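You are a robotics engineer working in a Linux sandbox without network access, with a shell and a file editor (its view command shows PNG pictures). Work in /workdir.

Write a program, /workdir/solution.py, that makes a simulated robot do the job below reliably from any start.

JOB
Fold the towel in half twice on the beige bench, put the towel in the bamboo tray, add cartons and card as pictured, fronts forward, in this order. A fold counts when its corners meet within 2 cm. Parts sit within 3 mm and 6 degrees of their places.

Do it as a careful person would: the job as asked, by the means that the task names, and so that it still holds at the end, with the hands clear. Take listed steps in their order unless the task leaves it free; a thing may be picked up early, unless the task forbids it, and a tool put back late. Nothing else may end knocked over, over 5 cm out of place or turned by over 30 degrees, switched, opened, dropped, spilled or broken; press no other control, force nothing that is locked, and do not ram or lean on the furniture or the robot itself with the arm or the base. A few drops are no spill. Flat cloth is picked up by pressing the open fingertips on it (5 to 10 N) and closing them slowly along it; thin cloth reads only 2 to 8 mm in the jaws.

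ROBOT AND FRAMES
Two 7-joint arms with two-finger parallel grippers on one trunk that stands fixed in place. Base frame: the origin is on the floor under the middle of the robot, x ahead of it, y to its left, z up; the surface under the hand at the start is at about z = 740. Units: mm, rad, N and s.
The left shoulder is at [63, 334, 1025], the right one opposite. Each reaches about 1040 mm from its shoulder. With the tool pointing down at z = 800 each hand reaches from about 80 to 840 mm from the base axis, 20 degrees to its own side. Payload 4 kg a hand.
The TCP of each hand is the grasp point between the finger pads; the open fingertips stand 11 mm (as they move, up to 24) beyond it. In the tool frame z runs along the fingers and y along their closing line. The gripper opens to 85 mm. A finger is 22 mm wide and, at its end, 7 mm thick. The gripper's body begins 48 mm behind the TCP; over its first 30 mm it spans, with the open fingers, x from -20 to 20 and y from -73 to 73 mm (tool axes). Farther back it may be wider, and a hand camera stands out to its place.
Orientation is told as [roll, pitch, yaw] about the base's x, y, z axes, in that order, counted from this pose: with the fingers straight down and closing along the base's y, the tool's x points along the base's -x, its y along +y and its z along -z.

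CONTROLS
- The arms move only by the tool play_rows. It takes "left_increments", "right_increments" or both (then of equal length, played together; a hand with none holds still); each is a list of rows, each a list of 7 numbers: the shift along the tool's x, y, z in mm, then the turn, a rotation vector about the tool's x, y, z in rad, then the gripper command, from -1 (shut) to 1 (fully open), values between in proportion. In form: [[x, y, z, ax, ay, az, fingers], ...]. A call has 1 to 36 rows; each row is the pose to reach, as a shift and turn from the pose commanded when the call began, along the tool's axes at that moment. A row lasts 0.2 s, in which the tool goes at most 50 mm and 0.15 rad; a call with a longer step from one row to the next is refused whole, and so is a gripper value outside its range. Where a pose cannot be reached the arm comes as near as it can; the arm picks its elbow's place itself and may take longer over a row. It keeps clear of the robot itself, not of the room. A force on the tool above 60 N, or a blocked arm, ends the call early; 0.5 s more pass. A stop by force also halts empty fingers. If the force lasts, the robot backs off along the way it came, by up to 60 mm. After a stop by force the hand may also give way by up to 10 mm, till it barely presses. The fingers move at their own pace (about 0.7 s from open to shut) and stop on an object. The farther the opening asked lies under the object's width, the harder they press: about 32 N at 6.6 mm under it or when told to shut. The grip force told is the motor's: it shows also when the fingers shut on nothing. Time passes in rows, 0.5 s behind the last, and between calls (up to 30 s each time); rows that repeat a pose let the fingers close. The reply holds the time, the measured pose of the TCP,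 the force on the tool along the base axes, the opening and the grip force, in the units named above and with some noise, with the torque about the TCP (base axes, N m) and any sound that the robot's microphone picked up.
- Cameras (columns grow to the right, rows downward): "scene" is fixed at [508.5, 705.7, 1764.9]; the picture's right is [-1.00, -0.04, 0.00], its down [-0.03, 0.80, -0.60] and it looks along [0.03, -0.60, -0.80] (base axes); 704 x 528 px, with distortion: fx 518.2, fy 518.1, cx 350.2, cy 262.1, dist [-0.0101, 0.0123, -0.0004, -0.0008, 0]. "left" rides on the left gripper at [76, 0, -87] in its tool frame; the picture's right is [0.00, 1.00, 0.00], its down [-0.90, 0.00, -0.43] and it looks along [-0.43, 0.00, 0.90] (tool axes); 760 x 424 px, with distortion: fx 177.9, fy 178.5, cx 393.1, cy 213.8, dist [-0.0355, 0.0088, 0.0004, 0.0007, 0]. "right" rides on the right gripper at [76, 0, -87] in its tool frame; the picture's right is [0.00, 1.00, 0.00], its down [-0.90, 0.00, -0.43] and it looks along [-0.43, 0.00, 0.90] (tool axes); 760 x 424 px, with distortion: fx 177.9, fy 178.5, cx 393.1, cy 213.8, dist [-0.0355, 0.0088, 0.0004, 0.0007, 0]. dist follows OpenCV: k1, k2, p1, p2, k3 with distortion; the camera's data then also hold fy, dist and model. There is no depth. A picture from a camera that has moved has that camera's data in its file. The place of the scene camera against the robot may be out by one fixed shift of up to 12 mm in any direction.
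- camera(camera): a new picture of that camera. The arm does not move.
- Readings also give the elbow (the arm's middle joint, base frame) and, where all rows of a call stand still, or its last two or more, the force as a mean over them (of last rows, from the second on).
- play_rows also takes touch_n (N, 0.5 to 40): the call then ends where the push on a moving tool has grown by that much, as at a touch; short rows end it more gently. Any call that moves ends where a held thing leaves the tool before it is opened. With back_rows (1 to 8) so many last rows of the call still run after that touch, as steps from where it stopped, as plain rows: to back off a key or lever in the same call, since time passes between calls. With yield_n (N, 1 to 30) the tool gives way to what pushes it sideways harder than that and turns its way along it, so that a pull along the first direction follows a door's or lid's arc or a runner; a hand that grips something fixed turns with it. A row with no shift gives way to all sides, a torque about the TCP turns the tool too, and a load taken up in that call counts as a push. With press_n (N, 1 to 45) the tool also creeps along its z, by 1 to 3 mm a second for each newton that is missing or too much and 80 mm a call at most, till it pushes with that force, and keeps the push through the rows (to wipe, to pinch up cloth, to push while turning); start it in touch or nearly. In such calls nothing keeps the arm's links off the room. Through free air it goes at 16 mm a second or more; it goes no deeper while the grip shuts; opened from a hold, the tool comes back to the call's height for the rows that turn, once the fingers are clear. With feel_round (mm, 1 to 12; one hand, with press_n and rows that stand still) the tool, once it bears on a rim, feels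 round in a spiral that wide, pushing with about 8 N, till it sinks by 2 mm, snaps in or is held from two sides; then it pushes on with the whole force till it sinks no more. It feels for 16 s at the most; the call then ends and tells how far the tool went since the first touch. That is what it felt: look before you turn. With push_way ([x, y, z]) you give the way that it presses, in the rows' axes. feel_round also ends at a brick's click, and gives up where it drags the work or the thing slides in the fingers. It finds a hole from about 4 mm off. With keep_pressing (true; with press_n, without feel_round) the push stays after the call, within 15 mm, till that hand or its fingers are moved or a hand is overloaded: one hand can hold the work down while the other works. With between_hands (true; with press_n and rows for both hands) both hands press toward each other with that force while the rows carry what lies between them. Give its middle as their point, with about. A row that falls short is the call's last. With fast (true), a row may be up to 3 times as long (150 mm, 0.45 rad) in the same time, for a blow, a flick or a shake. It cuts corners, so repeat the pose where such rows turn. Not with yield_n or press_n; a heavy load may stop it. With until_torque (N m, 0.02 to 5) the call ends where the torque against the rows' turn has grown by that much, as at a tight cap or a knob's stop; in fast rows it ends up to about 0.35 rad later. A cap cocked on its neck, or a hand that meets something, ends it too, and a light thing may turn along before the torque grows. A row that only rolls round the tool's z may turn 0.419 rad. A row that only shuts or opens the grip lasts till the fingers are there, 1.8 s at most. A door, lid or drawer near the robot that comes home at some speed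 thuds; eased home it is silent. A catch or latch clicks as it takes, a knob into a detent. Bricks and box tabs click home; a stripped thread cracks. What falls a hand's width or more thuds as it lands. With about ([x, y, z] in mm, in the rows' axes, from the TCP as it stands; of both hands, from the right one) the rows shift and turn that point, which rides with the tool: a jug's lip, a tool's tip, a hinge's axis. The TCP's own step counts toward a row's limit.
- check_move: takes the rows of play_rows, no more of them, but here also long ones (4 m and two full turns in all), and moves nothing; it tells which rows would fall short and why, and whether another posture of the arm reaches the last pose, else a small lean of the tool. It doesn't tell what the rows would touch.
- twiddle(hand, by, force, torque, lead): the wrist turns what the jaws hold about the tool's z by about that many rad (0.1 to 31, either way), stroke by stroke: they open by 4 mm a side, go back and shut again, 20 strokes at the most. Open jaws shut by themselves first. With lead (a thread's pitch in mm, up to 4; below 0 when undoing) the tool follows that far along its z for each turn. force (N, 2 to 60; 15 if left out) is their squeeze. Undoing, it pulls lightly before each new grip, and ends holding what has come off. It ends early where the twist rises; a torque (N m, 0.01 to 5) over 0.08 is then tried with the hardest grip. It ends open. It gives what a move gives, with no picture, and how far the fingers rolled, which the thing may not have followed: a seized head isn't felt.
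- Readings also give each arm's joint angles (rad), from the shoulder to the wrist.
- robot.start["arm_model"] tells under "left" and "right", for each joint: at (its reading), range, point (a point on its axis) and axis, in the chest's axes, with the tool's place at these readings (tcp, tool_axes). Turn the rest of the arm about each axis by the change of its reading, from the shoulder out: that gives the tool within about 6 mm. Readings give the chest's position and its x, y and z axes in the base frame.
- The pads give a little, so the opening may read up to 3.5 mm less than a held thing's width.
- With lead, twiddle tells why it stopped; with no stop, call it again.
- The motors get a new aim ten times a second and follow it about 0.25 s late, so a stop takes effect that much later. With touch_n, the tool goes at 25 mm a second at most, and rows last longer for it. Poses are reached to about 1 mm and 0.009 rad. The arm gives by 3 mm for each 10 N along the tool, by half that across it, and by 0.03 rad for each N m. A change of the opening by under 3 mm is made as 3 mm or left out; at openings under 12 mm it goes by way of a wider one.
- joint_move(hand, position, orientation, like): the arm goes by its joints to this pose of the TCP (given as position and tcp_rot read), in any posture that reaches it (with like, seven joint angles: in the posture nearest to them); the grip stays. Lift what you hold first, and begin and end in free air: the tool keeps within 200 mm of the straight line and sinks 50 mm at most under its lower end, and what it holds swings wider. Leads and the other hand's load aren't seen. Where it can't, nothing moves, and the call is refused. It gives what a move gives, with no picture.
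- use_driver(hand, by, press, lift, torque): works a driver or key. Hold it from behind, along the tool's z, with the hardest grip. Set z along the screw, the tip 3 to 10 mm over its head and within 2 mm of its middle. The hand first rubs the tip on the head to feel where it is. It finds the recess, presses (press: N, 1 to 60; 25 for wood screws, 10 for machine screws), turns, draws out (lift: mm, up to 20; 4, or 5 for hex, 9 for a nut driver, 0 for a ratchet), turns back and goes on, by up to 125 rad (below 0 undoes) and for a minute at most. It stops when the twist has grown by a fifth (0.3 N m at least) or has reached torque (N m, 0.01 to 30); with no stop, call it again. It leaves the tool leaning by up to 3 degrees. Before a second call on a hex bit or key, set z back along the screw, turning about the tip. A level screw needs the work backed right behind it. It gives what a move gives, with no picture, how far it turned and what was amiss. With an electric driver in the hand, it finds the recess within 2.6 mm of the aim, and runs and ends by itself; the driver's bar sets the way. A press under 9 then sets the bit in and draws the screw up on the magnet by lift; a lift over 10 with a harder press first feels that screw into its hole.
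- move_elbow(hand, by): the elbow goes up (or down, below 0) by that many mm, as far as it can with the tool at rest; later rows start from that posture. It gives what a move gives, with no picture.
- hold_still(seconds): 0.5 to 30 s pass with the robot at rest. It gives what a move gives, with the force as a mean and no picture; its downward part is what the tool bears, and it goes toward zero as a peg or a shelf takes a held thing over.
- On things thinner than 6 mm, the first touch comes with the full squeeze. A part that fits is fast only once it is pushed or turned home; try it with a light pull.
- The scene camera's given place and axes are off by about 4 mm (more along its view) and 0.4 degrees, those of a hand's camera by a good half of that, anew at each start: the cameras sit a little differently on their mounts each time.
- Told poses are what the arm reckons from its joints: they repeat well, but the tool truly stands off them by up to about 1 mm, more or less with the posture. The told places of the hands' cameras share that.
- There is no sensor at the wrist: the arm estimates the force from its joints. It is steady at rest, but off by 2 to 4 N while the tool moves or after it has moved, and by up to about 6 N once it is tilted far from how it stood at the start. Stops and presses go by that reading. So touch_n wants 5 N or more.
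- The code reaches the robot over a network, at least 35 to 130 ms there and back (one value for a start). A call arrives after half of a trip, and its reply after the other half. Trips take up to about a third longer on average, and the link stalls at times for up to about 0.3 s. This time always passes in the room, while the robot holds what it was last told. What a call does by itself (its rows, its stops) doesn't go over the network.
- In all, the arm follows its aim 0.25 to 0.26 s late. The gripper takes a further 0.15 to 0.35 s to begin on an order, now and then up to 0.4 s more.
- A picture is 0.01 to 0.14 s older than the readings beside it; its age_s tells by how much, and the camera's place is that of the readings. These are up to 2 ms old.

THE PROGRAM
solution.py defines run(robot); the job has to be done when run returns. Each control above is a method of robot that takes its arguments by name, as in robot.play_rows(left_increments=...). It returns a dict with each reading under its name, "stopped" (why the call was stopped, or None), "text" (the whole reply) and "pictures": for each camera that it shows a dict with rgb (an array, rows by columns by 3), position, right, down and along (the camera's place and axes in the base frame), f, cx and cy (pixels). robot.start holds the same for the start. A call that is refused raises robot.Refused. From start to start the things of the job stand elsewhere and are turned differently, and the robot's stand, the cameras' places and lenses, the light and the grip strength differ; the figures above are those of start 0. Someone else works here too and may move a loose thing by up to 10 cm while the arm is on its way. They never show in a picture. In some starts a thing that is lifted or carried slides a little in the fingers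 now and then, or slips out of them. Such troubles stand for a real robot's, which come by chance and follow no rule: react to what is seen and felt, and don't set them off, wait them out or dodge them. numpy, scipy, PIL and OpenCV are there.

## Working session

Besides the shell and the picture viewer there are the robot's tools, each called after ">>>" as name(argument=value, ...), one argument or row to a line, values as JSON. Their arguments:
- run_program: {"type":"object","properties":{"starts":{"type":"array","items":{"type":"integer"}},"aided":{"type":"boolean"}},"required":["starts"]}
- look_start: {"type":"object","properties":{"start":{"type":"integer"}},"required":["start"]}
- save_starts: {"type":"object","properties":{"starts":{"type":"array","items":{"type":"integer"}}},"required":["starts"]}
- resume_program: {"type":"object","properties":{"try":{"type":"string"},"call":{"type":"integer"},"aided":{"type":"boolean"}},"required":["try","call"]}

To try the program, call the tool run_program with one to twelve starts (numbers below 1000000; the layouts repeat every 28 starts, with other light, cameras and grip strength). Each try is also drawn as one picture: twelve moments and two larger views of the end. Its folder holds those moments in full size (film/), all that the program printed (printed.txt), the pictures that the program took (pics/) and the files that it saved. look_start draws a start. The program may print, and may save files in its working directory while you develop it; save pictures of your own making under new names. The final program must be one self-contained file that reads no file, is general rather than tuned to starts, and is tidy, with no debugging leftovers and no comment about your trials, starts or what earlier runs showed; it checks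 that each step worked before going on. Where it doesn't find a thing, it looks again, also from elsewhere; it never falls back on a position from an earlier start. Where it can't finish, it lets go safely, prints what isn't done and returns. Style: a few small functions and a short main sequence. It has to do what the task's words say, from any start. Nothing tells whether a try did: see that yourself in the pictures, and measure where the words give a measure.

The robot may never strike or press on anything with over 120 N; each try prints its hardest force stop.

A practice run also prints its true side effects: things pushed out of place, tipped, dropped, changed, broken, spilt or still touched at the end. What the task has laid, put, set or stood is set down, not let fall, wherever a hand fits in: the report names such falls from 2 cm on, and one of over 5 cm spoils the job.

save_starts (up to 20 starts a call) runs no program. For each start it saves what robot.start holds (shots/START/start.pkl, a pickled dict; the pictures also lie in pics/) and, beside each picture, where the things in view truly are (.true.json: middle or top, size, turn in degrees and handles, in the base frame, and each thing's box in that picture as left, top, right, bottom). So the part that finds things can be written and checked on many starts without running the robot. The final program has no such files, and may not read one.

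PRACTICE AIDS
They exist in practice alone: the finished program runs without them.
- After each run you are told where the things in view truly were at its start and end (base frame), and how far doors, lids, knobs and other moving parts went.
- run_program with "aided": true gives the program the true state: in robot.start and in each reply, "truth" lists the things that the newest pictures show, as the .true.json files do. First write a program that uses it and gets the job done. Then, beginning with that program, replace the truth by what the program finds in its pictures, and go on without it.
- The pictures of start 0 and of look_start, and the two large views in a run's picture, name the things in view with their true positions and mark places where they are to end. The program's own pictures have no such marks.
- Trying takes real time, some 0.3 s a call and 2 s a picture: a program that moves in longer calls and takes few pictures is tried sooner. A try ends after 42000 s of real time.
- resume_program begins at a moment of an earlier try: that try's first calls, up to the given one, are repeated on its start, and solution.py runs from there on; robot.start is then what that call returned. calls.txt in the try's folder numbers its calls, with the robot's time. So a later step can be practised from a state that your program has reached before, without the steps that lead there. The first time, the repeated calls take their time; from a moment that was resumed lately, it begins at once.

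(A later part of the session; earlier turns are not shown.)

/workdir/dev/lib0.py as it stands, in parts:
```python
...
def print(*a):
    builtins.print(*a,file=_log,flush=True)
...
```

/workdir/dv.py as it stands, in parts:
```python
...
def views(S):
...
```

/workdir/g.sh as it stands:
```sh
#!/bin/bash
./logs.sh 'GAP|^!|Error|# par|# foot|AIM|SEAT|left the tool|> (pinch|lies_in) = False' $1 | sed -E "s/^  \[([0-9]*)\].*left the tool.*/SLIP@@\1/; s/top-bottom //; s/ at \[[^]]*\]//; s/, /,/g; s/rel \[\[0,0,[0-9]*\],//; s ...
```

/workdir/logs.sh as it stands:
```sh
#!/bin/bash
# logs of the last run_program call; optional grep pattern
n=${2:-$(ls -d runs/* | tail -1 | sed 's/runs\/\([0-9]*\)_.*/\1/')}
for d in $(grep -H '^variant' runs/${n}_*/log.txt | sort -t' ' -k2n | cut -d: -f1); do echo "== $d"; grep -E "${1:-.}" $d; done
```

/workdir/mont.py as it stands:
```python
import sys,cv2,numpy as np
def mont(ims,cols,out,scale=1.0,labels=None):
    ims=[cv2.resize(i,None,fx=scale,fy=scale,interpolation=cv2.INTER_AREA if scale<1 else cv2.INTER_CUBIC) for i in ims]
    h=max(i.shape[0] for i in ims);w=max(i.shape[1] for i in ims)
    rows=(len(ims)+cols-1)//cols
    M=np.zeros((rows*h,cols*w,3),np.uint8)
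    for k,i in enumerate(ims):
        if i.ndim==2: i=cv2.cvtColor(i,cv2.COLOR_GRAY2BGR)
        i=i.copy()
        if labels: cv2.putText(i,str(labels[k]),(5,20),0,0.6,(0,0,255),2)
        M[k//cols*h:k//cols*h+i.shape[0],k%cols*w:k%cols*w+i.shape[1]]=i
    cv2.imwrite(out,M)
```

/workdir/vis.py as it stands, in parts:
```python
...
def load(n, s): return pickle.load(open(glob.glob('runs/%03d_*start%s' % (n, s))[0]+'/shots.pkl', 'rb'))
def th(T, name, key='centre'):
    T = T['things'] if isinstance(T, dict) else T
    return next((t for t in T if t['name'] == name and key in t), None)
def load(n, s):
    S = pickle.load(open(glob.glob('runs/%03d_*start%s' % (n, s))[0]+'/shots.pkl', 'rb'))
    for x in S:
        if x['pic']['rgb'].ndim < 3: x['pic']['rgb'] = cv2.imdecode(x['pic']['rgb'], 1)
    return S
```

>>> run_program(
  starts=[560,561,562,563,564,565,566,567,568,569,570,571],
  aided=true,
)

```text
start 560: the program ran to its end; ended at 206 s after 122 calls; force stops 0; side effects: none; picture: runs/033_start560/film.png
truly, at the start (base frame, mm): towel middle [617.0, 112.0, 743.0], its own corners [[423.0, 222.0, 745.0], [506.0, -81.0, 743.0], [812.0, 5.0, 743.0], [728.0, 306.0, 743.0]], 100% lying open; beige bench top [815.0, -30.0, 740.0], turned -90.0 degrees; bamboo tray top [573.0, -252.0, 745.0], turned -90.0 degrees; price card middle [474.0, -442.0, 776.0], turned 169.0 degrees; small cream carton middle [756.0, -421.0, 785.0], turned 124.0 degrees; large wash carton middle [592.0, -397.0, 807.0], turned -86.0 degrees; price card rest middle [474.0, -442.0, 751.0], turned 169.0 degrees; bamboo tray middle [594.0, -252.0, 755.0], turned -90.0 degrees
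truly, at the end (base frame, mm): towel middle [572.0, -252.0, 759.0], its own corners [[643.0, -178.0, 748.0], [648.0, -187.0, 767.0], [648.0, -175.0, 759.0], [649.0, -176.0, 753.0]], 24% lying open; beige bench top [815.0, -30.0, 740.0], turned -90.0 degrees; small cream carton middle [709.0, -209.0, 791.0], turned -90.0 degrees; large wash carton middle [710.0, -301.0, 813.0], turned -90.0 degrees; price card rest middle [474.0, -442.0, 751.0], turned 169.0 degrees

start 561: the program ran to its end; ended at 213 s after 124 calls; force stops 0; side effects: none; picture: runs/033_start561/film.png
truly, at the start (base frame, mm): towel middle [524.0, 121.0, 743.0], its own corners [[333.0, 235.0, 745.0], [408.0, -69.0, 743.0], [716.0, 9.0, 743.0], [640.0, 312.0, 743.0]], 100% lying open; beige bench top [715.0, -30.0, 740.0], turned -90.0 degrees; bamboo tray top [473.0, -252.0, 745.0], turned -90.0 degrees; price card middle [403.0, -424.0, 776.0], turned 172.0 degrees; small cream carton middle [722.0, -379.0, 785.0], turned 31.0 degrees; large wash carton middle [497.0, -431.0, 807.0], turned 138.0 degrees; price card rest middle [403.0, -424.0, 751.0], turned 172.0 degrees; bamboo tray middle [494.0, -252.0, 755.0], turned -90.0 degrees
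truly, at the end (base frame, mm): towel middle [472.0, -250.0, 760.0], its own corners [[545.0, -179.0, 748.0], [543.0, -180.0, 768.0], [544.0, -172.0, 759.0], [552.0, -178.0, 753.0]], 24% lying open; beige bench top [715.0, -30.0, 740.0], turned -90.0 degrees; bamboo tray top [473.0, -252.0, 745.0], turned -90.0 degrees; price card middle [354.0, -251.0, 777.0], turned -90.0 degrees; large wash carton middle [610.0, -301.0, 813.0], turned -90.0 degrees; price card rest middle [403.0, -423.0, 751.0], turned 173.0 degrees; bamboo tray middle [494.0, -252.0, 755.0], turned -90.0 degrees; header card middle [715.0, -689.0, 841.0], turned 0.0 degrees

start 562: the program ran to its end; ended at 279 s after 153 calls; force stops 0; side effects: towel card rest tipped; picture: runs/033_start562/film.png
truly, at the start (base frame, mm): towel middle [651.0, 139.0, 743.0], its own corners [[453.0, 239.0, 745.0], [549.0, -59.0, 743.0], [851.0, 40.0, 743.0], [753.0, 337.0, 743.0]], 100% lying open; beige bench top [815.0, -30.0, 740.0], turned -90.0 degrees; bamboo tray top [573.0, -252.0, 745.0], turned -90.0 degrees; price card middle [493.0, -417.0, 776.0], turned -179.0 degrees; small cream carton middle [596.0, -431.0, 785.0], turned 150.0 degrees; large wash carton middle [499.0, -487.0, 807.0], turned -133.0 degrees; price card rest middle [493.0, -418.0, 751.0], turned -179.0 degrees; bamboo tray middle [594.0, -252.0, 755.0], turned -90.0 degrees; header card middle [815.0, -689.0, 841.0], turned 0.0 degrees
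truly, at the end (base frame, mm): towel middle [573.0, -252.0, 758.0], its own corners [[645.0, -181.0, 748.0], [644.0, -183.0, 766.0], [645.0, -171.0, 759.0], [650.0, -172.0, 753.0]], 25% lying open; beige bench top [815.0, -30.0, 740.0], turned -90.0 degrees; price card middle [491.0, -365.0, 770.0], turned -178.0 degrees; small cream carton middle [709.0, -208.0, 791.0], turned -90.0 degrees; large wash carton middle [710.0, -301.0, 813.0], turned -90.0 degrees; price card rest middle [492.0, -388.0, 762.0], turned -178.0 degrees
Not done: add the price card (the price card is no longer where it was).

start 563: the program ran to its end; ended at 216 s after 121 calls; force stops 0; side effects: none; picture: runs/033_start563/film.png
truly, at the start (base frame, mm): towel middle [526.0, 126.0, 743.0], its own corners [[338.0, 245.0, 745.0], [405.0, -61.0, 743.0], [715.0, 9.0, 743.0], [647.0, 314.0, 743.0]], 100% lying open; beige bench top [715.0, -30.0, 740.0], turned -90.0 degrees; bamboo tray top [473.0, -252.0, 745.0], turned -90.0 degrees; price card middle [388.0, -424.0, 776.0], turned 162.0 degrees; small cream carton middle [663.0, -411.0, 785.0], turned 87.0 degrees; large wash carton middle [511.0, -423.0, 807.0], turned 144.0 degrees; header card middle [715.0, -689.0, 841.0], turned 0.0 degrees; price card rest middle [388.0, -424.0, 751.0], turned 162.0 degrees; card rest middle [715.0, -710.0, 755.0], turned 0.0 degrees; bamboo tray middle [494.0, -252.0, 755.0], turned -90.0 degrees; new bud box middle [630.0, -835.0, 778.0], turned -86.0 degrees; new bud box middle [718.0, -835.0, 778.0], turned 93.0 degrees
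truly, at the end (base frame, mm): towel middle [469.0, -253.0, 758.0], its own corners [[539.0, -178.0, 748.0], [541.0, -184.0, 767.0], [536.0, -168.0, 760.0], [543.0, -170.0, 753.0]], 26% lying open; beige bench top [715.0, -30.0, 740.0], turned -90.0 degrees; bamboo tray top [473.0, -252.0, 745.0], turned -90.0 degrees; price card middle [356.0, -252.0, 777.0], turned -90.0 degrees; small cream carton middle [610.0, -208.0, 791.0], turned -90.0 degrees; large wash carton middle [610.0, -301.0, 813.0], turned -90.0 degrees; price card rest middle [387.0, -425.0, 751.0], turned 163.0 degrees; bamboo tray middle [494.0, -252.0, 755.0], turned -90.0 degrees; header card middle [715.0, -689.0, 841.0], turned 0.0 degrees

start 564: the program ran to its end; ended at 245 s after 173 calls; force stops 0; side effects: none; picture: runs/033_start564/film.png
truly, at the start (base frame, mm): towel middle [578.0, 143.0, 743.0], its own corners [[384.0, 252.0, 745.0], [468.0, -51.0, 743.0], [772.0, 36.0, 747.0], [688.0, 337.0, 743.0]], 100% lying open; beige bench top [715.0, 20.0, 740.0], turned -90.0 degrees; bamboo tray top [473.0, -202.0, 745.0], turned -90.0 degrees; price card middle [404.0, -374.0, 776.0], turned -147.0 degrees; small cream carton middle [732.0, -422.0, 785.0], turned -94.0 degrees; large wash carton middle [579.0, -371.0, 807.0], turned -95.0 degrees; new bud box middle [630.0, -785.0, 778.0], turned -86.0 degrees; bamboo tray middle [494.0, -202.0, 755.0], turned -90.0 degrees
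truly, at the end (base frame, mm): towel middle [472.0, -200.0, 759.0], its own corners [[541.0, -127.0, 748.0], [547.0, -135.0, 766.0], [546.0, -121.0, 759.0], [549.0, -122.0, 752.0]], 24% lying open; beige bench top [715.0, 20.0, 740.0], turned -90.0 degrees; bamboo tray top [472.0, -200.0, 745.0], turned -90.0 degrees; small cream carton middle [608.0, -158.0, 791.0], turned -91.0 degrees; large wash carton middle [607.0, -250.0, 813.0], turned -90.0 degrees; price card rest middle [404.0, -374.0, 751.0], turned -148.0 degrees; header card middle [715.0, -639.0, 841.0], turned 0.0 degrees; new bud box middle [630.0, -785.0, 778.0], turned -86.0 degrees

start 565: the program ran to its end; ended at 221 s after 128 calls; force stops 0; side effects: none; picture: runs/033_start565/film.png
truly, at the start (base frame, mm): towel middle [650.0, 209.0, 743.0], its own corners [[480.0, 353.0, 745.0], [505.0, 40.0, 743.0], [822.0, 67.0, 743.0], [795.0, 379.0, 743.0]], 100% lying open; beige bench top [865.0, 20.0, 740.0], turned -90.0 degrees; bamboo tray top [623.0, -202.0, 745.0], turned -90.0 degrees; price card middle [555.0, -375.0, 776.0], turned 157.0 degrees; small cream carton middle [759.0, -373.0, 785.0], turned 21.0 degrees; large wash carton middle [654.0, -386.0, 807.0], turned -5.0 degrees; price card rest middle [555.0, -375.0, 751.0], turned 157.0 degrees; bamboo tray middle [644.0, -202.0, 755.0], turned -90.0 degrees; header card middle [865.0, -639.0, 841.0], turned 0.0 degrees
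truly, at the end (base frame, mm): towel middle [619.0, -202.0, 757.0], its own corners [[691.0, -126.0, 748.0], [697.0, -141.0, 766.0], [692.0, -122.0, 760.0], [699.0, -124.0, 753.0]], 26% lying open; beige bench top [865.0, 20.0, 740.0], turned -90.0 degrees; bamboo tray top [623.0, -202.0, 745.0], turned -90.0 degrees; price card middle [505.0, -202.0, 777.0], turned -90.0 degrees; small cream carton middle [759.0, -159.0, 791.0], turned -90.0 degrees; large wash carton middle [761.0, -251.0, 813.0], turned -90.0 degrees; price card rest middle [555.0, -375.0, 751.0], turned 157.0 degrees

start 566: the program ran to its end; ended at 200 s after 115 calls; force stops 0; side effects: none; picture: runs/033_start566/film.png
truly, at the start (base frame, mm): towel middle [623.0, 165.0, 743.0], its own corners [[454.0, 309.0, 745.0], [478.0, -4.0, 743.0], [795.0, 23.0, 743.0], [768.0, 335.0, 743.0]], 100% lying open; beige bench top [765.0, 20.0, 740.0], turned -90.0 degrees; bamboo tray top [523.0, -202.0, 745.0], turned -90.0 degrees; price card middle [552.0, -389.0, 776.0], turned 165.0 degrees; small cream carton middle [698.0, -366.0, 785.0], turned -73.0 degrees; large wash carton middle [422.0, -434.0, 807.0], turned -178.0 degrees; price card rest middle [552.0, -389.0, 751.0], turned 165.0 degrees; bamboo tray middle [544.0, -202.0, 755.0], turned -90.0 degrees; header card middle [765.0, -639.0, 841.0], turned 0.0 degrees
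truly, at the end (base frame, mm): towel middle [526.0, -205.0, 758.0], its own corners [[597.0, -130.0, 748.0], [602.0, -139.0, 766.0], [597.0, -123.0, 759.0], [603.0, -126.0, 753.0]], 26% lying open; beige bench top [765.0, 20.0, 740.0], turned -90.0 degrees; bamboo tray top [524.0, -200.0, 745.0], turned -90.0 degrees; price card middle [556.0, -395.0, 776.0], turned 165.0 degrees; small cream carton middle [707.0, -366.0, 785.0], turned -83.0 degrees; large wash carton middle [440.0, -429.0, 762.0], turned 91.0 degrees; price card rest middle [557.0, -394.0, 751.0], turned 165.0 degrees
Not done: add the blue carton; add the pink carton; add the price card (the blue carton was not found standing).

start 567: the program ran to its end; ended at 220 s after 132 calls; force stops 0; side effects: none; picture: runs/033_start567/film.png
truly, at the start (base frame, mm): towel middle [504.0, 204.0, 743.0], its own corners [[318.0, 326.0, 745.0], [381.0, 18.0, 743.0], [692.0, 84.0, 743.0], [627.0, 390.0, 743.0]], 100% lying open; beige bench top [665.0, 20.0, 740.0], turned -90.0 degrees; bamboo tray top [423.0, -202.0, 745.0], turned -90.0 degrees; price card middle [328.0, -382.0, 776.0], turned -167.0 degrees; small cream carton middle [472.0, -424.0, 785.0], turned -136.0 degrees; large wash carton middle [609.0, -399.0, 807.0], turned -103.0 degrees; price card rest middle [328.0, -382.0, 751.0], turned -167.0 degrees; bamboo tray middle [444.0, -202.0, 755.0], turned -90.0 degrees; header card middle [665.0, -639.0, 841.0], turned 0.0 degrees; lane divider middle [665.0, -680.0, 798.0], turned 0.0 degrees; card rest middle [665.0, -660.0, 755.0], turned 0.0 degrees
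truly, at the end (base frame, mm): towel middle [425.0, -200.0, 761.0], its own corners [[495.0, -129.0, 748.0], [502.0, -141.0, 767.0], [499.0, -127.0, 759.0], [502.0, -128.0, 753.0]], 22% lying open; beige bench top [665.0, 20.0, 740.0], turned -90.0 degrees; price card middle [306.0, -201.0, 777.0], turned -90.0 degrees; small cream carton middle [562.0, -158.0, 791.0], turned -90.0 degrees; large wash carton middle [562.0, -250.0, 813.0], turned -89.0 degrees; price card rest middle [328.0, -383.0, 751.0], turned -168.0 degrees; header card middle [665.0, -639.0, 841.0], turned 0.0 degrees; new bud box middle [580.0, -785.0, 778.0], turned -86.0 degrees; lane divider middle [665.0, -680.0, 798.0], turned 0.0 degrees; card rest middle [665.0, -660.0, 755.0], turned 0.0 degrees

start 568: the program ran to its end; ended at 261 s after 135 calls; force stops 0; side effects: none; picture: runs/033_start568/film.png
truly, at the start (base frame, mm): towel middle [609.0, 125.0, 743.0], its own corners [[422.0, 245.0, 745.0], [487.0, -62.0, 743.0], [798.0, 7.0, 743.0], [731.0, 312.0, 743.0]], 100% lying open; beige bench top [765.0, -30.0, 740.0], turned -90.0 degrees; bamboo tray top [523.0, -252.0, 745.0], turned -90.0 degrees; price card middle [487.0, -408.0, 776.0], turned 180.0 degrees; small cream carton middle [753.0, -345.0, 785.0], turned -110.0 degrees; large wash carton middle [617.0, -409.0, 807.0], turned -164.0 degrees; bamboo tray middle [544.0, -252.0, 755.0], turned -90.0 degrees
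truly, at the end (base frame, mm): towel middle [523.0, -251.0, 760.0], its own corners [[594.0, -180.0, 748.0], [597.0, -186.0, 766.0], [596.0, -172.0, 759.0], [597.0, -174.0, 753.0]], 23% lying open; beige bench top [765.0, -30.0, 740.0], turned -90.0 degrees; bamboo tray top [523.0, -252.0, 745.0], turned -90.0 degrees; price card middle [487.0, -408.0, 776.0], turned 180.0 degrees; small cream carton middle [795.0, -264.0, 760.0], turned -82.0 degrees; large wash carton middle [660.0, -300.0, 813.0], turned -90.0 degrees; price card rest middle [487.0, -408.0, 751.0], turned 180.0 degrees
Not done: add the pink carton; add the price card (the pink carton was not found standing).

start 569: the program ran to its end; ended at 219 s after 136 calls; force stops 0; side effects: none; picture: runs/033_start569/film.png
truly, at the start (base frame, mm): towel middle [494.0, 117.0, 743.0], its own corners [[324.0, 259.0, 745.0], [350.0, -53.0, 743.0], [667.0, -24.0, 743.0], [638.0, 287.0, 743.0]], 100% lying open; beige bench top [665.0, -80.0, 740.0], turned -90.0 degrees; bamboo tray top [423.0, -302.0, 745.0], turned -90.0 degrees; price card middle [329.0, -455.0, 776.0], turned -166.0 degrees; small cream carton middle [513.0, -485.0, 785.0], turned -134.0 degrees; large wash carton middle [638.0, -426.0, 807.0], turned 122.0 degrees; header card middle [665.0, -739.0, 841.0], turned 0.0 degrees; price card rest middle [329.0, -455.0, 751.0], turned -166.0 degrees; lane divider middle [665.0, -780.0, 798.0], turned 0.0 degrees; card rest middle [665.0, -760.0, 755.0], turned 0.0 degrees; new bud box middle [580.0, -885.0, 778.0], turned -86.0 degrees; bamboo tray middle [444.0, -302.0, 755.0], turned -90.0 degrees; new bud box middle [668.0, -885.0, 778.0], turned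 93.0 degrees
truly, at the end (base frame, mm): towel middle [423.0, -299.0, 762.0], its own corners [[494.0, -230.0, 748.0], [499.0, -239.0, 767.0], [494.0, -225.0, 759.0], [498.0, -227.0, 753.0]], 21% lying open; beige bench top [665.0, -80.0, 740.0], turned -90.0 degrees; bamboo tray top [423.0, -302.0, 745.0], turned -90.0 degrees; price card middle [305.0, -303.0, 777.0], turned -90.0 degrees; small cream carton middle [559.0, -258.0, 791.0], turned -90.0 degrees; large wash carton middle [559.0, -351.0, 813.0], turned -90.0 degrees; price card rest middle [329.0, -455.0, 751.0], turned -165.0 degrees; bamboo tray middle [443.0, -302.0, 755.0], turned -90.0 degrees; header card middle [665.0, -739.0, 841.0], turned 0.0 degrees

start 570: the program ran to its end; ended at 212 s after 124 calls; force stops 0; side effects: none; picture: runs/033_start570/film.png
truly, at the start (base frame, mm): towel middle [507.0, 238.0, 743.0], its own corners [[329.0, 371.0, 745.0], [373.0, 60.0, 743.0], [687.0, 107.0, 743.0], [641.0, 416.0, 743.0]], 100% lying open; beige bench top [665.0, 120.0, 740.0], turned -90.0 degrees; bamboo tray top [423.0, -102.0, 745.0], turned -90.0 degrees; price card middle [334.0, -291.0, 776.0], turned 174.0 degrees; small cream carton middle [667.0, -275.0, 785.0], turned 3.0 degrees; large wash carton middle [585.0, -337.0, 807.0], turned 108.0 degrees; header card middle [665.0, -539.0, 841.0], turned 0.0 degrees; bamboo tray middle [444.0, -102.0, 755.0], turned -90.0 degrees; price card rest middle [334.0, -291.0, 751.0], turned 174.0 degrees; card rest middle [665.0, -560.0, 755.0], turned 0.0 degrees; leaflet middle [868.0, -73.0, 873.0], turned -83.0 degrees; new bud box middle [580.0, -685.0, 778.0], turned -86.0 degrees
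truly, at the end (base frame, mm): towel middle [423.0, -100.0, 759.0], its own corners [[496.0, -34.0, 748.0], [494.0, -28.0, 768.0], [499.0, -22.0, 759.0], [504.0, -31.0, 753.0]], 25% lying open; beige bench top [665.0, 120.0, 740.0], turned -90.0 degrees; bamboo tray top [423.0, -102.0, 745.0], turned -90.0 degrees; price card middle [305.0, -102.0, 777.0], turned -90.0 degrees; small cream carton middle [559.0, -59.0, 791.0], turned -90.0 degrees; large wash carton middle [560.0, -151.0, 813.0], turned -90.0 degrees; price card rest middle [335.0, -291.0, 751.0], turned 175.0 degrees; new bud box middle [580.0, -685.0, 778.0], turned -86.0 degrees; header card middle [665.0, -539.0, 841.0], turned 0.0 degrees; lane divider middle [665.0, -580.0, 798.0], turned 0.0 degrees; card rest middle [665.0, -560.0, 755.0], turned 0.0 degrees; new bud box middle [668.0, -685.0, 778.0], turned 93.0 degrees

start 571: the program ran to its end; ended at 218 s after 135 calls; force stops 0; side effects: none; picture: runs/033_start571/film.png
truly, at the start (base frame, mm): towel middle [515.0, 68.0, 743.0], its own corners [[356.0, 223.0, 745.0], [359.0, -91.0, 743.0], [677.0, -86.0, 743.0], [672.0, 227.0, 743.0]], 100% lying open; beige bench top [715.0, -80.0, 740.0], turned -90.0 degrees; bamboo tray top [473.0, -302.0, 745.0], turned -90.0 degrees; price card middle [369.0, -469.0, 776.0], turned 176.0 degrees; small cream carton middle [708.0, -384.0, 785.0], turned 146.0 degrees; large wash carton middle [446.0, -531.0, 807.0], turned -180.0 degrees; price card rest middle [369.0, -469.0, 751.0], turned 176.0 degrees; header card middle [715.0, -739.0, 841.0], turned 0.0 degrees; bamboo tray middle [494.0, -302.0, 755.0], turned -90.0 degrees; lane divider middle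 [715.0, -780.0, 798.0], turned 0.0 degrees; card rest middle [715.0, -760.0, 755.0], turned 0.0 degrees
truly, at the end (base frame, mm): towel middle [471.0, -300.0, 759.0], its own corners [[537.0, -223.0, 748.0], [534.0, -223.0, 770.0], [532.0, -214.0, 760.0], [541.0, -218.0, 753.0]], 24% lying open; beige bench top [715.0, -80.0, 740.0], turned -90.0 degrees; bamboo tray top [473.0, -302.0, 745.0], turned -90.0 degrees; price card middle [356.0, -301.0, 777.0], turned -90.0 degrees; small cream carton middle [610.0, -260.0, 791.0], turned -90.0 degrees; large wash carton middle [610.0, -351.0, 813.0], turned -90.0 degrees; price card rest middle [369.0, -469.0, 751.0], turned 177.0 degrees; bamboo tray middle [493.0, -302.0, 755.0], turned -90.0 degrees
```

```bash
cd /workdir; ./g.sh 033; echo; for s in 566 568; do echo ==== $s; grep -n -A40 "> stow_towel" runs/033_start$s/log.txt | cut -c1-260 | grep -v "pic " | head -0; done; n=$(grep -n "left the tool" runs/033_start566/log.txt | head -1 | cut -d: -f1); sed -n "$((n-14)),$((n+12))p" runs/033_start566/log.txt | cut -c1-260
```

```text
570 1 [4,7,7] [6,7,5] fold2 14 [2,6,24],[-2,14,15],[6,7,8] tray 12 [-2,6,28],[3,12,19],[8,3,13] b[0,2,46] tilt 1 OK[0,1,0] p[-1,1,46] tilt 1 OK[-1,1,1] y[0,0,45] OK[1,0,1] 
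565 1 [5,7,7] [8,7,4] fold2 21 [5,-7,22],[-5,11,15],[7,8,7] tray 20 [6,-15,26],[1,4,20],[8,2,13] b[1,0,48] tilt 1 OK[1,1,0] p[-5,1,45] tilt 1 OK[-1,1,1] y[0,0,45] OK[0,0,1] 
569 1 [6,7,7] [3,8,5] fold2 17 [4,-5,22],[-4,10,15],[3,8,8] tray 15 [5,-9,27],[0,5,19],[4,2,13] b[1,3,48] tilt 1 OK[0,1,0] p[0,2,46] tilt 1 OK[0,2,1] y[0,1,46] y[0,3,46] y[0,0,46] OK[1,-1,1] 
568 1 [3,9,7] [4,9,5] fold2 15 [6,-6,21],[0,8,14],[4,8,8] tray 14 [3,-6,26],[2,8,19],[3,6,13] b[1,2,48] OK[0,2,0] SLIP_164 ! carry stopped in row 7 (right hand): the held thing left the tool; the commanded pose is now the measured one SEAT pink False [135,-54,-30] yaw -82 tilt 90 ! find_item the pink carton was not found standing ! add_item the pink carton was not found standing 
564 1 [8,7,7] [8,8,4] fold2 13 [5,-4,21],[3,9,14],[7,8,7] tray 14 [7,-8,26],[6,6,19],[9,5,12] b[-1,2,48] tilt 1 OK[-1,2,0] p[-1,1,45] OK[-1,2,1] y[-1,3,44] y[1,5,45] y[0,1,45] tilt 1 y[1,3,45] tilt 1 y[-1,3,45] tilt 1 y[-5,4,46] tilt 3 y[0,4,45] tilt 1 y[0,8,47] tilt 2 y[-1,1,47] tilt 5 OK[2,0,1] tilt 2 
567 1 [2,7,7] [8,8,4] fold2 17 [9,-6,21],[0,9,14],[7,7,7] tray 14 [6,-12,27],[4,2,19],[6,1,13] b[3,3,44] yaw -89 tilt 1 OK[2,1,0] yaw -89 p[2,1,43] OK[2,2,1] y[1,-1,47] y[1,1,48] OK[1,1,1] 
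560 1 [3,8,7] [5,6,5] fold2 11 [2,-4,22],[0,7,14],[5,6,8] tray 12 [5,-9,27],[5,3,19],[6,2,13] b[1,1,48] tilt 1 OK[0,1,0] p[-1,2,45] tilt 1 OK[-1,1,1] y[0,1,45] OK[1,1,1] 
566 1 [5,8,7] [5,8,5] fold2 17 [4,-7,21],[-2,9,14],[5,8,8] tray 17 [5,-9,26],[0,7,19],[6,4,13] ! aim the blue carton is not seen in the fingers ! insert the blue carton is not seen in the fingers SEAT blue False [-221,-179,-50] yaw 91 tilt 90 ! pick the blue carton is no longer where it was SEAT blue False [-221,-179,-50] yaw 91 tilt 90 ! find_item the blue carton was not found standing ! add_item the blue carton was not found standing 
563 1 [5,9,7] [5,9,4] fold2 20 [4,-5,21],[-4,13,15],[6,10,7] tray 17 [2,-6,27],[-3,10,20],[4,8,13] b[1,3,46] tilt 1 OK[0,1,0] p[0,2,44] tilt 1 OK[0,2,1] y[0,0,47] OK[1,0,1] 
561 1 [3,6,7] [6,5,5] fold2 12 [3,3,24],[-4,11,15],[6,5,8] tray 10 [-2,-1,28],[-1,7,19],[7,1,13] b[-1,1,46] OK[0,1,0] p[0,1,45] OK[-1,1,1] y[-1,1,45] OK[-1,1,1] tilt 3 
562 1 [8,10,7] [5,8,5] fold2 12 [-1,-2,22],[-2,10,14],[4,9,8] tray 12 [-1,-2,26],[1,10,19],[5,8,13] SLIP_150 ! carry stopped in row 14 (right hand): the held thing left the tool; the commanded pose is now the measured one OK[0,1,0] p[-1,2,45] OK[-1,2,1] ! pick the price card is no longer where it was SEAT yellow False [36,-113,-6] yaw -178 tilt 72 ! pick the price card is no longer where it was SEAT yellow False [36,-113,-6] yaw -178 tilt 72 ! pick the price card is no longer where it was SEAT yellow False [36,-113,-6] yaw -178 tilt 72 ! pick the price card is no longer where it was SEAT yellow False [36,-113,-6] yaw -178 tilt 72 ! pick the price card is no longer where it was SEAT yellow False [36,-113,-6] yaw -178 tilt 72 ! pick the price card is no longer where it was SEAT yellow False [36,-113,-6] yaw -178 tilt 72 ! pick the price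 card is no longer where it was ! add_item the price card is no longer where it was 
571 1 [6,8,7] [5,7,5] fold2 17 [-1,6,25],[-7,15,15],[5,7,8] tray 9 [-3,0,29],[-5,8,20],[4,5,13] b[1,3,46] tilt 1 OK[0,1,0] p[0,2,45] p[-1,4,45] tilt 1 p[-1,1,45] tilt 1 OK[0,0,1] y[0,1,47] tilt 1 OK[2,1,1] tilt 2 

==== 566
==== 568sed: invalid option -- '1'
Usage: sed [OPTION]... {script-only-if-no-other-script} [input-file]...

  -n, --quiet, --silent
                 suppress automatic printing of pattern space
      --debug
                 annotate program execution
  -e script, --expression=script
                 add the script to the commands to be executed
  -f script-file, --file=script-file
                 add the contents of script-file to the commands to be executed
  --follow-symlinks
                 follow symlinks when processing in place
  -i[SUFFIX], --in-place[=SUFFIX]
                 edit files in place (makes backup if SUFFIX supplied)
  -l N, --line-length=N
                 specify the desired line-wrap length for the 'l' command
  --posix
                 disable all GNU extensions.
  -E, -r, --regexp-extended
                 use extended regular expressions in the script
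                 (for portability use POSIX -E).
  -s, --separate
                 consider files as separate rather than as a single,
                 continuous long stream.
      --sandbox
                 operate in sandbox mode (disable e/r/w commands).
  -u, --unbuffered
                 load minimal amounts of data from the input files and flush
                 the output buffers more often
  -z, --null-data
                 separate lines by NUL characters
      --help     display this help and exit
      --version  output version information and exit

If no -e, --expression, -f, or --file option is given, then the first
non-option argument is taken as the sed script to interpret.  All
remaining arguments are names of input files; if no input files are
specified, then the standard input is read.

GNU sed home page: <https://www.gnu.org/software/sed/>.
General help using GNU software: <https://www.gnu.org/gethelp/>.
```

```bash
cd /workdir; n=$(grep -n "left the tool" runs/033_start568/log.txt | head -1 | cut -d: -f1); sed -n "$((n-14)),$((n+12))p" runs/033_start568/log.txt | cut -c1-260; echo; echo ======; grep -A70 "> add_item pink" runs/033_start562/log.txt | cut -c1-240 | head -60
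```

```text
  true [753.0, -345.0, 785.0] -110.0
  [153] r [745,-403,915,-90,0,0] e=[-0.5,2.1,-0.3,0.1,-0.1,0.2] F=[-0.1,0.6,0.7] w=85.3 ff=0.0 q7=1.5 q3=-1.0 []  
  pic 22 right view:lookout
> examine pink = <753.3,-345.2,740.0|-109.9>
  true [753.0, -345.0, 785.0] -110.0
> find_item pink = <753.3,-345.2,740.0|-109.9>
  [155] r [752,-346,861,-110,0,0] e=[-1.2,-1.2,0.8,0.3,-0.2,-0.3] F=[-1.3,0.6,1.9] w=85.3 ff=0.1 q7=1.0 q3=-0.9 []  
  pic 23 right view:pick
  [156] r [754,-346,859,-110,0,0] e=[0.7,-0.4,-0.5,-0.2,0.1,0.2] F=[-0.8,0.3,2.0] w=60.5 ff=0.1 q7=1.0 q3=-0.9 []  
  [159] r [753,-346,823,-110,0,0] e=[-0.1,0.1,-0.8,-0.2,-0.1,0.2] F=[0.0,0.3,0.7] w=60.5 ff=0.0 q7=1.0 q3=-0.9 ['touch_n']  
  [161] r [752,-345,824,-110,0,0] e=[-0.3,0.1,1.2,0.0,0.0,0.0] F=[0.5,-0.1,1.6] w=39.2 ff=9.2 q7=1.0 q3=-0.9 []  
> pick pink = <0.2,0.0,84.4|180.0>
> way_round = [732.26,-243.43]
  [162] r [752,-346,874,-110,0,0] e=[-0.3,-0.6,-0.8,0.0,0.1,-0.0] F=[-0.2,-0.5,0.7] w=39.2 ff=8.6 q7=1.0 q3=-0.9 []  
  [164] r [708,-233,874,-96,0,0] e=[48.3,-23.7,-0.3,-6.4,-0.0,-0.0] F=[0.5,-0.4,1.1] w=35.6 ff=0.1 q7=0.9 q3=-1.0 [] stopped in row 7 (right hand): the held thing left the tool; the commanded pose is now the measured one NOTE ['stopped in row 7 (right hand): t
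! carry stopped in row 7 (right hand): the held thing left the tool; the commanded pose is now the measured one
  [166] r [708,-233,874,-96,0,0] e=[-0.1,0.3,-0.4,0.1,0.1,0.1] F=[0.4,-0.5,0.8] w=60.8 ff=0.1 q7=1.0 q3=-1.0 []  
  [167] r [708,-234,916,-96,0,0] e=[0.1,-0.5,0.8,-0.0,-0.0,-0.1] F=[0.1,-0.2,1.7] w=60.8 ff=0.0 q7=1.0 q3=-1.0 []  
  [170] r [542,-311,969,-90,0,0] e=[-0.1,0.5,-0.1,-0.3,-0.1,0.1] F=[-0.3,0.1,0.6] w=85.3 ff=0.0 q7=0.9 q3=-1.2 []  
  pic 24 right view:lookout
> find_tray = (<522.4,-251.3,739.4|-0.2>,)
> is_seated pink = False
SEAT pink False [135, -54, -30] yaw -82.0 tilt 90
  [173] r [749,-312,916,-90,0,0] e=[0.3,0.7,0.6,0.2,0.0,-0.1] F=[-0.9,1.3,1.4] w=85.3 ff=0.1 q7=1.3 q3=-1.0 []  
  pic 25 right view:lookout
  [179] r [739,-217,915,-270,0,0] e=[-0.0,-0.2,0.4,0.0,0.0,-0.3] F=[0.2,-0.3,0.3] w=85.3 ff=0.1 q7=-1.9 q3=-0.6 []  
  pic 26 right view:lookout

======
> add_item pink = <571.7,-250.1,739.9|0.2>
  [184] r [592,-309,970,-90,0,0] e=[0.2,0.6,-0.1,-0.0,0.2,0.1] F=[0.0,-0.1,0.5] w=84.7 ff=0.2 q7=1.5 q3=-0.1 []  
  pic 22 right view:lookout
> find_tray = (<571.5,-249.7,739.7|0.2>,)
  [186] r [523,-279,915,-110,0,0] e=[0.5,-0.2,-0.2,-0.3,-0.4,-0.2] F=[-0.5,-0.8,0.8] w=85.2 ff=0.2 q7=1.1 q3=0.0 []  
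  pic 23 right view:lookout
> examine yellow = <502.9,-346.6,745.0|-11.3>
  true [491.0, -365.0, 770.0] -178.0
> find_item yellow = <502.9,-346.6,745.0|-11.3>
  [190] r [503,-347,837,-11,0,0] e=[0.3,-0.2,-0.2,0.0,0.1,0.2] F=[-0.6,0.8,0.3] w=84.7 ff=0.0 q7=2.7 q3=-0.4 []  
  pic 24 right view:pick
! pick the price card is no longer where it was
  [192] r [503,-347,837,-11,0,0] e=[0.0,0.0,-0.2,-0.1,-0.0,-0.1] F=[-0.5,0.6,0.2] w=23.5 ff=0.1 q7=2.7 q3=-0.4 []  
  [193] r [503,-347,882,-11,0,0] e=[-0.6,0.2,0.4,0.0,0.0,0.0] F=[0.3,0.5,1.3] w=23.5 ff=0.2 q7=2.8 q3=-0.4 []  
  [196] r [592,-309,970,-90,0,0] e=[-0.0,0.3,0.6,0.2,0.0,-0.1] F=[0.0,1.3,-0.5] w=85.2 ff=0.1 q7=1.5 q3=-0.1 []  
  pic 25 right view:lookout
> find_tray = (<571.8,-250.0,739.9|0.2>,)
> is_seated yellow = False
SEAT yellow False [36, -113, -6] yaw -178.0 tilt 72
  [199] r [523,-280,915,-110,0,0] e=[0.3,0.0,-0.3,0.1,0.1,0.2] F=[-0.3,1.1,1.1] w=85.2 ff=0.0 q7=1.1 q3=0.0 []  
  pic 26 right view:lookout
> examine yellow = <503.2,-346.3,745.0|-11.9>
  true [491.0, -365.0, 770.0] -178.0
> find_item yellow = <503.2,-346.3,745.0|-11.9>
  [203] r [503,-346,836,-12,0,0] e=[0.0,-0.2,-0.6,-0.0,-0.1,-0.1] F=[-0.2,-0.1,1.5] w=85.2 ff=0.1 q7=2.7 q3=-0.4 []  
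  pic 27 right view:pick
! pick the price card is no longer where it was
  [205] r [503,-347,836,-12,0,0] e=[-0.4,-0.1,0.1,-0.1,-0.1,-0.0] F=[0.2,-1.0,1.7] w=23.3 ff=0.0 q7=2.7 q3=-0.4 []  
  [207] r [504,-347,882,-12,0,0] e=[0.7,0.0,0.3,0.0,0.0,0.0] F=[-0.8,0.1,1.1] w=23.3 ff=0.1 q7=2.7 q3=-0.4 []  
  [210] r [591,-310,970,-90,0,0] e=[-0.7,-0.2,0.4,0.2,0.1,0.0] F=[-1.0,1.1,0.4] w=84.7 ff=0.0 q7=1.5 q3=-0.1 []  
  pic 28 right view:lookout
> find_tray = (<571.9,-250.0,740.2|0.2>,)
> is_seated yellow = False
SEAT yellow False [36, -113, -6] yaw -178.0 tilt 72
  [212] r [523,-279,915,-110,0,0] e=[0.3,-0.4,0.3,-0.3,0.2,0.2] F=[-0.2,-0.2,0.4] w=84.7 ff=0.0 q7=1.1 q3=0.0 []  
  pic 29 right view:lookout
> examine yellow = <503.6,-346.8,745.0|-13.3>
  true [491.0, -365.0, 770.0] -178.0
> find_item yellow = <503.6,-346.8,745.0|-13.3>
  [217] r [503,-346,836,-13,0,0] e=[-0.2,0.7,-0.5,0.0,-0.1,-0.1] F=[0.1,-1.0,0.4] w=84.7 ff=0.1 q7=2.7 q3=-0.4 []  
  pic 30 right view:pick
! pick the price card is no longer where it was
  [218] r [504,-346,836,-13,0,0] e=[0.5,0.1,-0.4,-0.0,-0.0,-0.1] F=[1.0,-1.0,0.3] w=22.8 ff=0.0 q7=2.7 q3=-0.4 []  
  [220] r [504,-347,882,-13,0,0] e=[0.5,-1.0,0.4,-0.0,-0.1,0.0] F=[-1.3,1.7,0.9] w=22.8 ff=0.0 q7=2.7 q3=-0.4 []  
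  [223] r [592,-309,970,-90,0,0] e=[-0.3,0.6,-0.3,0.3,0.2,0.1] F=[-0.8,-0.1,0.6] w=84.7 ff=0.1 q7=1.5 q3=-0.1 []  
  pic 31 right view:lookout
> find_tray = (<572.1,-249.9,739.8|0.2>,)
> is_seated yellow = False
SEAT yellow False [36, -113, -6] yaw -178.0 tilt 72
  [225] r [523,-279,915,-110,0,0] e=[-0.8,0.1,0.1,-0.0,-0.2,-0.1] F=[0.7,0.3,0.5] w=84.7 ff=0.0 q7=1.1 q3=-0.0 []  
  pic 32 right view:lookout
> examine yellow = <503.0,-347.0,745.0|-12.2>
  true [491.0, -365.0, 770.0] -178.0
> find_item yellow = <503.0,-347.0,745.0|-12.2>
  [229] r [504,-346,837,-12,0,0] e=[0.6,0.8,-0.4,-0.1,0.0,0.1] F=[-0.4,0.7,1.3] w=84.7 ff=0.0 q7=2.7 q3=-0.4 []  
  pic 33 right view:pick
! pick the price card is no longer where it was
  [231] r [503,-346,837,-12,0,0] e=[-0.4,0.0,0.4,-0.1,-0.0,-0.1] F=[-1.1,1.0,1.3] w=23.5 ff=0.0 q7=2.7 q3=-0.4 []  
  [233] r [504,-347,882,-12,0,0] e=[0.7,-0.4,0.4,0.0,0.0,0.0] F=[-1.0,0.3,1.6] w=23.5 ff=0.0 q7=2.7 q3=-0.4 []  
  [236] r [592,-309,970,-90,0,0] e=[-0.3,0.4,-0.2,-0.0,0.2,-0.0] F=[0.3,0.2,-0.9] w=85.2 ff=0.0 q7=1.5 q3=-0.1 []  
```

```bash
cd /workdir; grep -A45 "> stow_towel" runs/033_start566/log.txt | cut -c1-220; echo =====;  grep -A36 "> stow_towel" runs/033_start562/log.txt | cut -c1-220
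```

```text
> stow_towel = <524.0,-201.5,739.4|0.1>
  [112] r [544,-262,970,-90,0,0] e=[-0.1,-0.5,0.6,0.1,-0.0,0.3] F=[1.2,-0.3,0.0] w=83.5 ff=0.1 q7=1.5 q3=0.2 []  
  pic 10 right view:lookout
> find_tray = (<523.9,-201.2,739.6|0.1>,)
  [114] r [430,-491,939,-90,0,0] e=[0.4,-1.0,-0.6,0.2,0.2,0.2] F=[0.4,-1.0,0.5] w=83.5 ff=0.0 q7=2.1 q3=0.3 []  
  pic 11 right view:lookout
> examine blue = <422.0,-433.7,739.8|-178.4>
  true [422.0, -434.0, 807.0] -178.0
> find_item blue = <422.0,-433.7,739.8|-178.4>
  [118] r [423,-433,904,-178,0,0] e=[1.0,0.4,-0.6,0.1,-0.3,-0.3] F=[0.4,-0.1,1.3] w=83.5 ff=0.1 q7=0.6 q3=0.6 []  
  pic 12 right view:pick
  [119] r [422,-434,905,-178,0,0] e=[-0.1,-0.4,0.2,0.1,0.1,0.0] F=[0.8,-0.6,0.7] w=64.4 ff=0.0 q7=0.6 q3=0.6 []  
  [122] r [422,-434,858,-178,0,0] e=[-0.2,0.3,0.1,0.1,0.1,0.1] F=[0.3,-0.6,0.9] w=64.4 ff=0.0 q7=0.7 q3=0.6 ['touch_n']  
  [123] r [422,-434,858,-179,0,0] e=[0.1,-0.1,0.1,-0.5,0.0,-0.1] F=[-0.1,-0.7,0.5] w=43.7 ff=11.9 q7=0.7 q3=0.6 []  
> pick blue = <0.1,0.0,118.2|180.0>
> way_round = [500.99,-319.44]
  [125] r [422,-433,908,-179,0,0] e=[-0.1,0.5,0.0,0.0,0.0,-0.1] F=[1.0,-0.4,-1.7] w=43.3 ff=9.6 q7=0.6 q3=0.6 []  
  [128] r [660,-250,907,-90,0,0] e=[-0.9,1.4,-1.3,0.3,-0.1,-0.0] F=[0.5,-1.2,-0.6] w=43.3 ff=10.3 q7=1.5 q3=0.2 []  
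> carry blue = None
  pic 13 right view:aim
  [130] r [663,-246,941,-90,-1,0] e=[0.6,-0.7,0.8,0.1,-0.1,0.1] F=[0.3,0.4,-1.8] w=43.3 ff=10.1 q7=1.5 q3=0.2 []  
  pic 14 right view:aim
! aim the blue carton is not seen in the fingers
! insert the blue carton is not seen in the fingers
> way_round = [502.81,-317.81]
  [131] r [661,-247,904,-90,-1,0] e=[-1.5,-1.2,-3.9,-0.4,-0.1,0.4] F=[-0.5,-1.0,-2.7] w=43.3 ff=9.8 q7=1.5 q3=0.2 []  
  [135] r [423,-433,910,-178,0,-1] e=[0.9,1.1,1.7,0.1,0.1,-0.6] F=[-0.7,0.2,-1.8] w=43.3 ff=9.7 q7=0.6 q3=0.6 []  
> carry blue = None
  [136] r [424,-433,890,-178,0,-1] e=[1.7,0.8,36.0,0.3,0.1,-0.5] F=[0.2,-1.0,-0.8] w=43.3 ff=10.0 q7=0.6 q3=0.6 ['touch_n'] stopped in row 6 (right hand): the force on the tool changed by as much as was asked; the comman
  [138] r [423,-434,890,-178,0,-1] e=[-0.6,-0.8,-0.1,0.0,0.0,0.0] F=[0.1,-1.0,1.0] w=64.0 ff=0.0 q7=0.6 q3=0.6 []  
  [139] r [423,-434,942,-178,0,0] e=[0.3,-0.1,0.3,-0.1,-0.1,0.5] F=[0.0,-1.6,-0.2] w=64.0 ff=0.0 q7=0.6 q3=0.6 []  
  [142] r [544,-261,970,-90,0,0] e=[0.3,0.1,-0.1,-0.0,0.0,0.0] F=[1.7,-0.2,-0.2] w=83.9 ff=0.0 q7=1.5 q3=0.2 []  
  pic 15 right view:lookout
> find_tray = (<525.4,-199.5,739.4|0.2>,)
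> is_seated blue = False
SEAT blue False [-221, -179, -50] yaw 91.0 tilt 90
  [145] r [478,-428,940,-90,0,0] e=[-0.5,-0.1,0.5,-0.1,0.1,-0.1] F=[0.4,0.1,0.2] w=83.9 ff=0.1 q7=1.9 q3=0.3 []  
  pic 16 right view:lookout
> examine blue = None
  true [440.0, -429.0, 762.0] 91.0
  [146] r [480,-329,1039,-90,0,0] e=[0.3,1.0,-1.0,-0.1,-0.0,-0.1] F=[0.2,-0.8,0.3] w=83.9 ff=0.0 q7=1.6 q3=0.2 []  
  pic 17 right view:lookout
  [148] r [446,-452,940,-90,0,0] e=[-0.7,-0.8,0.1,-0.1,0.1,-0.1] F=[0.4,-0.8,1.1] w=83.9 ff=0.1 q7=2.0 q3=0.3 []  
  pic 18 right view:lookout
> examine blue = None
  true [440.0, -429.0, 762.0] 91.0
=====
> stow_towel = <572.1,-250.3,740.6|-0.0>
  [133] r [592,-311,971,-90,0,0] e=[-0.2,-0.4,0.0,-0.1,-0.1,0.3] F=[0.7,-0.8,0.3] w=83.3 ff=0.1 q7=1.5 q3=-0.0 []  
  pic 12 right view:lookout
> find_tray = (<572.4,-250.3,740.9|-0.0>,)
  [136] r [494,-548,940,-90,0,0] e=[0.2,0.6,0.0,-0.0,-0.1,0.2] F=[-0.2,0.5,-0.4] w=83.3 ff=0.0 q7=2.1 q3=0.0 []  
  pic 13 right view:lookout
> examine blue = <499.0,-486.4,739.9|-133.1>
  true [499.0, -487.0, 807.0] -133.0
> find_item blue = <499.0,-486.4,739.9|-133.1>
  [138] r [499,-486,905,-133,0,0] e=[0.4,0.3,-0.3,-0.1,0.2,-0.2] F=[0.1,0.7,1.9] w=83.3 ff=0.1 q7=1.3 q3=0.2 []  
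  pic 14 right view:pick
  [140] r [499,-486,904,-133,0,0] e=[-0.4,-0.2,-0.2,0.1,-0.0,0.2] F=[-1.6,-0.1,0.8] w=64.3 ff=0.1 q7=1.3 q3=0.2 []  
  [142] r [500,-486,858,-133,0,0] e=[0.4,-0.3,0.7,0.1,-0.0,-0.2] F=[-0.2,0.2,1.8] w=64.1 ff=0.2 q7=1.3 q3=0.2 ['touch_n']  
  [144] r [500,-486,858,-133,0,0] e=[-0.3,0.1,0.1,0.0,0.0,0.0] F=[-0.2,1.2,1.6] w=43.7 ff=8.9 q7=1.3 q3=0.2 []  
> pick blue = <-0.2,0.0,118.8|180.0>
> way_round = None
> way_round = [509.37,-370.15]
  [146] r [500,-487,940,-133,0,0] e=[0.1,-0.5,-0.3,0.0,0.0,0.0] F=[0.9,0.2,-1.3] w=43.2 ff=11.9 q7=1.3 q3=0.2 []  
  [150] r [710,-300,941,-90,0,0] e=[0.3,0.5,0.2,0.0,0.2,0.1] F=[-1.0,0.9,0.2] w=38.9 ff=0.1 q7=1.5 q3=-0.0 [] stopped in row 14 (right hand): the held thing left the tool; the commanded pose is now the measured one NOTE 
! carry stopped in row 14 (right hand): the held thing left the tool; the commanded pose is now the measured one
  [151] r [710,-300,941,-90,0,0] e=[-0.1,-0.1,0.4,-0.0,-0.0,-0.1] F=[-1.2,0.4,0.0] w=64.1 ff=0.1 q7=1.5 q3=-0.0 []  
  [152] r [710,-300,993,-90,0,0] e=[0.0,0.0,-0.8,0.0,0.0,0.1] F=[0.0,0.7,0.5] w=64.1 ff=0.0 q7=1.5 q3=-0.0 []  
  [154] r [592,-311,971,-90,0,0] e=[-0.5,-0.3,0.1,0.1,0.2,0.1] F=[-0.6,-0.3,0.5] w=84.7 ff=0.1 q7=1.5 q3=-0.1 []  
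  pic 15 right view:lookout
> find_tray = (<572.2,-250.6,740.7|0.1>,)
> is_seated blue = True
SEAT blue True [0, 1, 0] yaw -90.0 tilt 0
> add_item blue = <572.2,-250.6,740.7|0.1>
  [155] r [593,-310,971,-90,0,0] e=[0.8,1.0,0.3,0.1,-0.2,-0.2] F=[-0.1,0.0,-0.2] w=84.7 ff=0.0 q7=1.5 q3=-0.0 []  
  pic 16 right view:lookout
> find_tray = (<572.2,-250.1,740.7|-0.0>,)
  [158] r [596,-485,915,-90,0,0] e=[-0.8,-1.4,-0.3,-0.4,-0.1,0.0] F=[-0.7,1.0,-0.1] w=84.7 ff=0.0 q7=1.8 q3=-0.0 []  
  pic 17 right view:lookout
> examine pink = <595.8,-430.3,740.1|150.1>
  true [596.0, -431.0, 785.0] 150.0
> find_item pink = <595.8,-430.3,740.1|150.1>
  [163] r [596,-430,861,-210,0,0] e=[-0.2,0.2,0.6,0.3,0.4,0.1] F=[-0.5,-0.5,1.7] w=84.7 ff=0.1 q7=-0.1 q3=0.5 []  
```

```bash
cd /workdir; cat > t_i.py <<'E'
from dv import *
S=load(33,566); views(S)
ims=[]
for k in (12,13,14):
    x=S[k]; t=th(x['truth'],'large wash carton'); print(k,x['pose']['right'],t['centre'],t.get('yaw'),t.get('tilt'))
    ims.append(x['pic']['rgb'][:,180:600,::-1])
cv2.imwrite('v/a.png',np.hstack(ims))
E
python3 t_i.py; grep -h "AIM" runs/0{2,3}*/log.txt | awk '{print $2}' | sort | uniq -c; grep -l "left the tool" runs/*/log.txt | wc -l; grep -H "left the tool" runs/0{2,3}*/log.txt | grep -v '!' | cut -c1-200
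```

```text
12 [ 423.   -433.3   904.2  -178.31   -0.28   -0.29   85.  ] [422.0, -434.0, 807.0] -178.0 0
13 [ 660.1  -249.7   906.9   -89.61   -0.06   -0.     40.  ] [659.0, -291.0, 829.0] -88.0 36
14 [ 662.8  -245.6   941.2   -89.73   -1.32   -0.01   40.  ] [661.0, -284.0, 861.0] -89.0 32
     22 blue
     24 pink
     39 yellow
8
runs/021_start15/log.txt:  [154] l [588,16,781,180,20,0] e=[-1.0,9.7,9.3,-0.0,-4.9,0.3] F=[0.1,-0.2,0.0] w=0.0 ff=16.3 q7=-0.7 q3=0.1 [] stopped in row 7 (left hand): the held thing left the tool; the
runs/022_start0/log.txt:  [146] r [550,209,792,-169,1,-6] e=[-20.6,444.8,-43.2,11.3,1.4,-0.0] F=[1.2,-0.7,-1.0] w=8.0 ff=20.6 q7=-0.4 q3=1.2 [] stopped in row 6 (right hand): the held thing left the t
runs/033_start562/log.txt:  [150] r [710,-300,941,-90,0,0] e=[0.3,0.5,0.2,0.0,0.2,0.1] F=[-1.0,0.9,0.2] w=38.9 ff=0.1 q7=1.5 q3=-0.0 [] stopped in row 14 (right hand): the held thing left the tool; th
runs/033_start568/log.txt:  [164] r [708,-233,874,-96,0,0] e=[48.3,-23.7,-0.3,-6.4,-0.0,-0.0] F=[0.5,-0.4,1.1] w=35.6 ff=0.1 q7=0.9 q3=-1.0 [] stopped in row 7 (right hand): the held thing left the to
```

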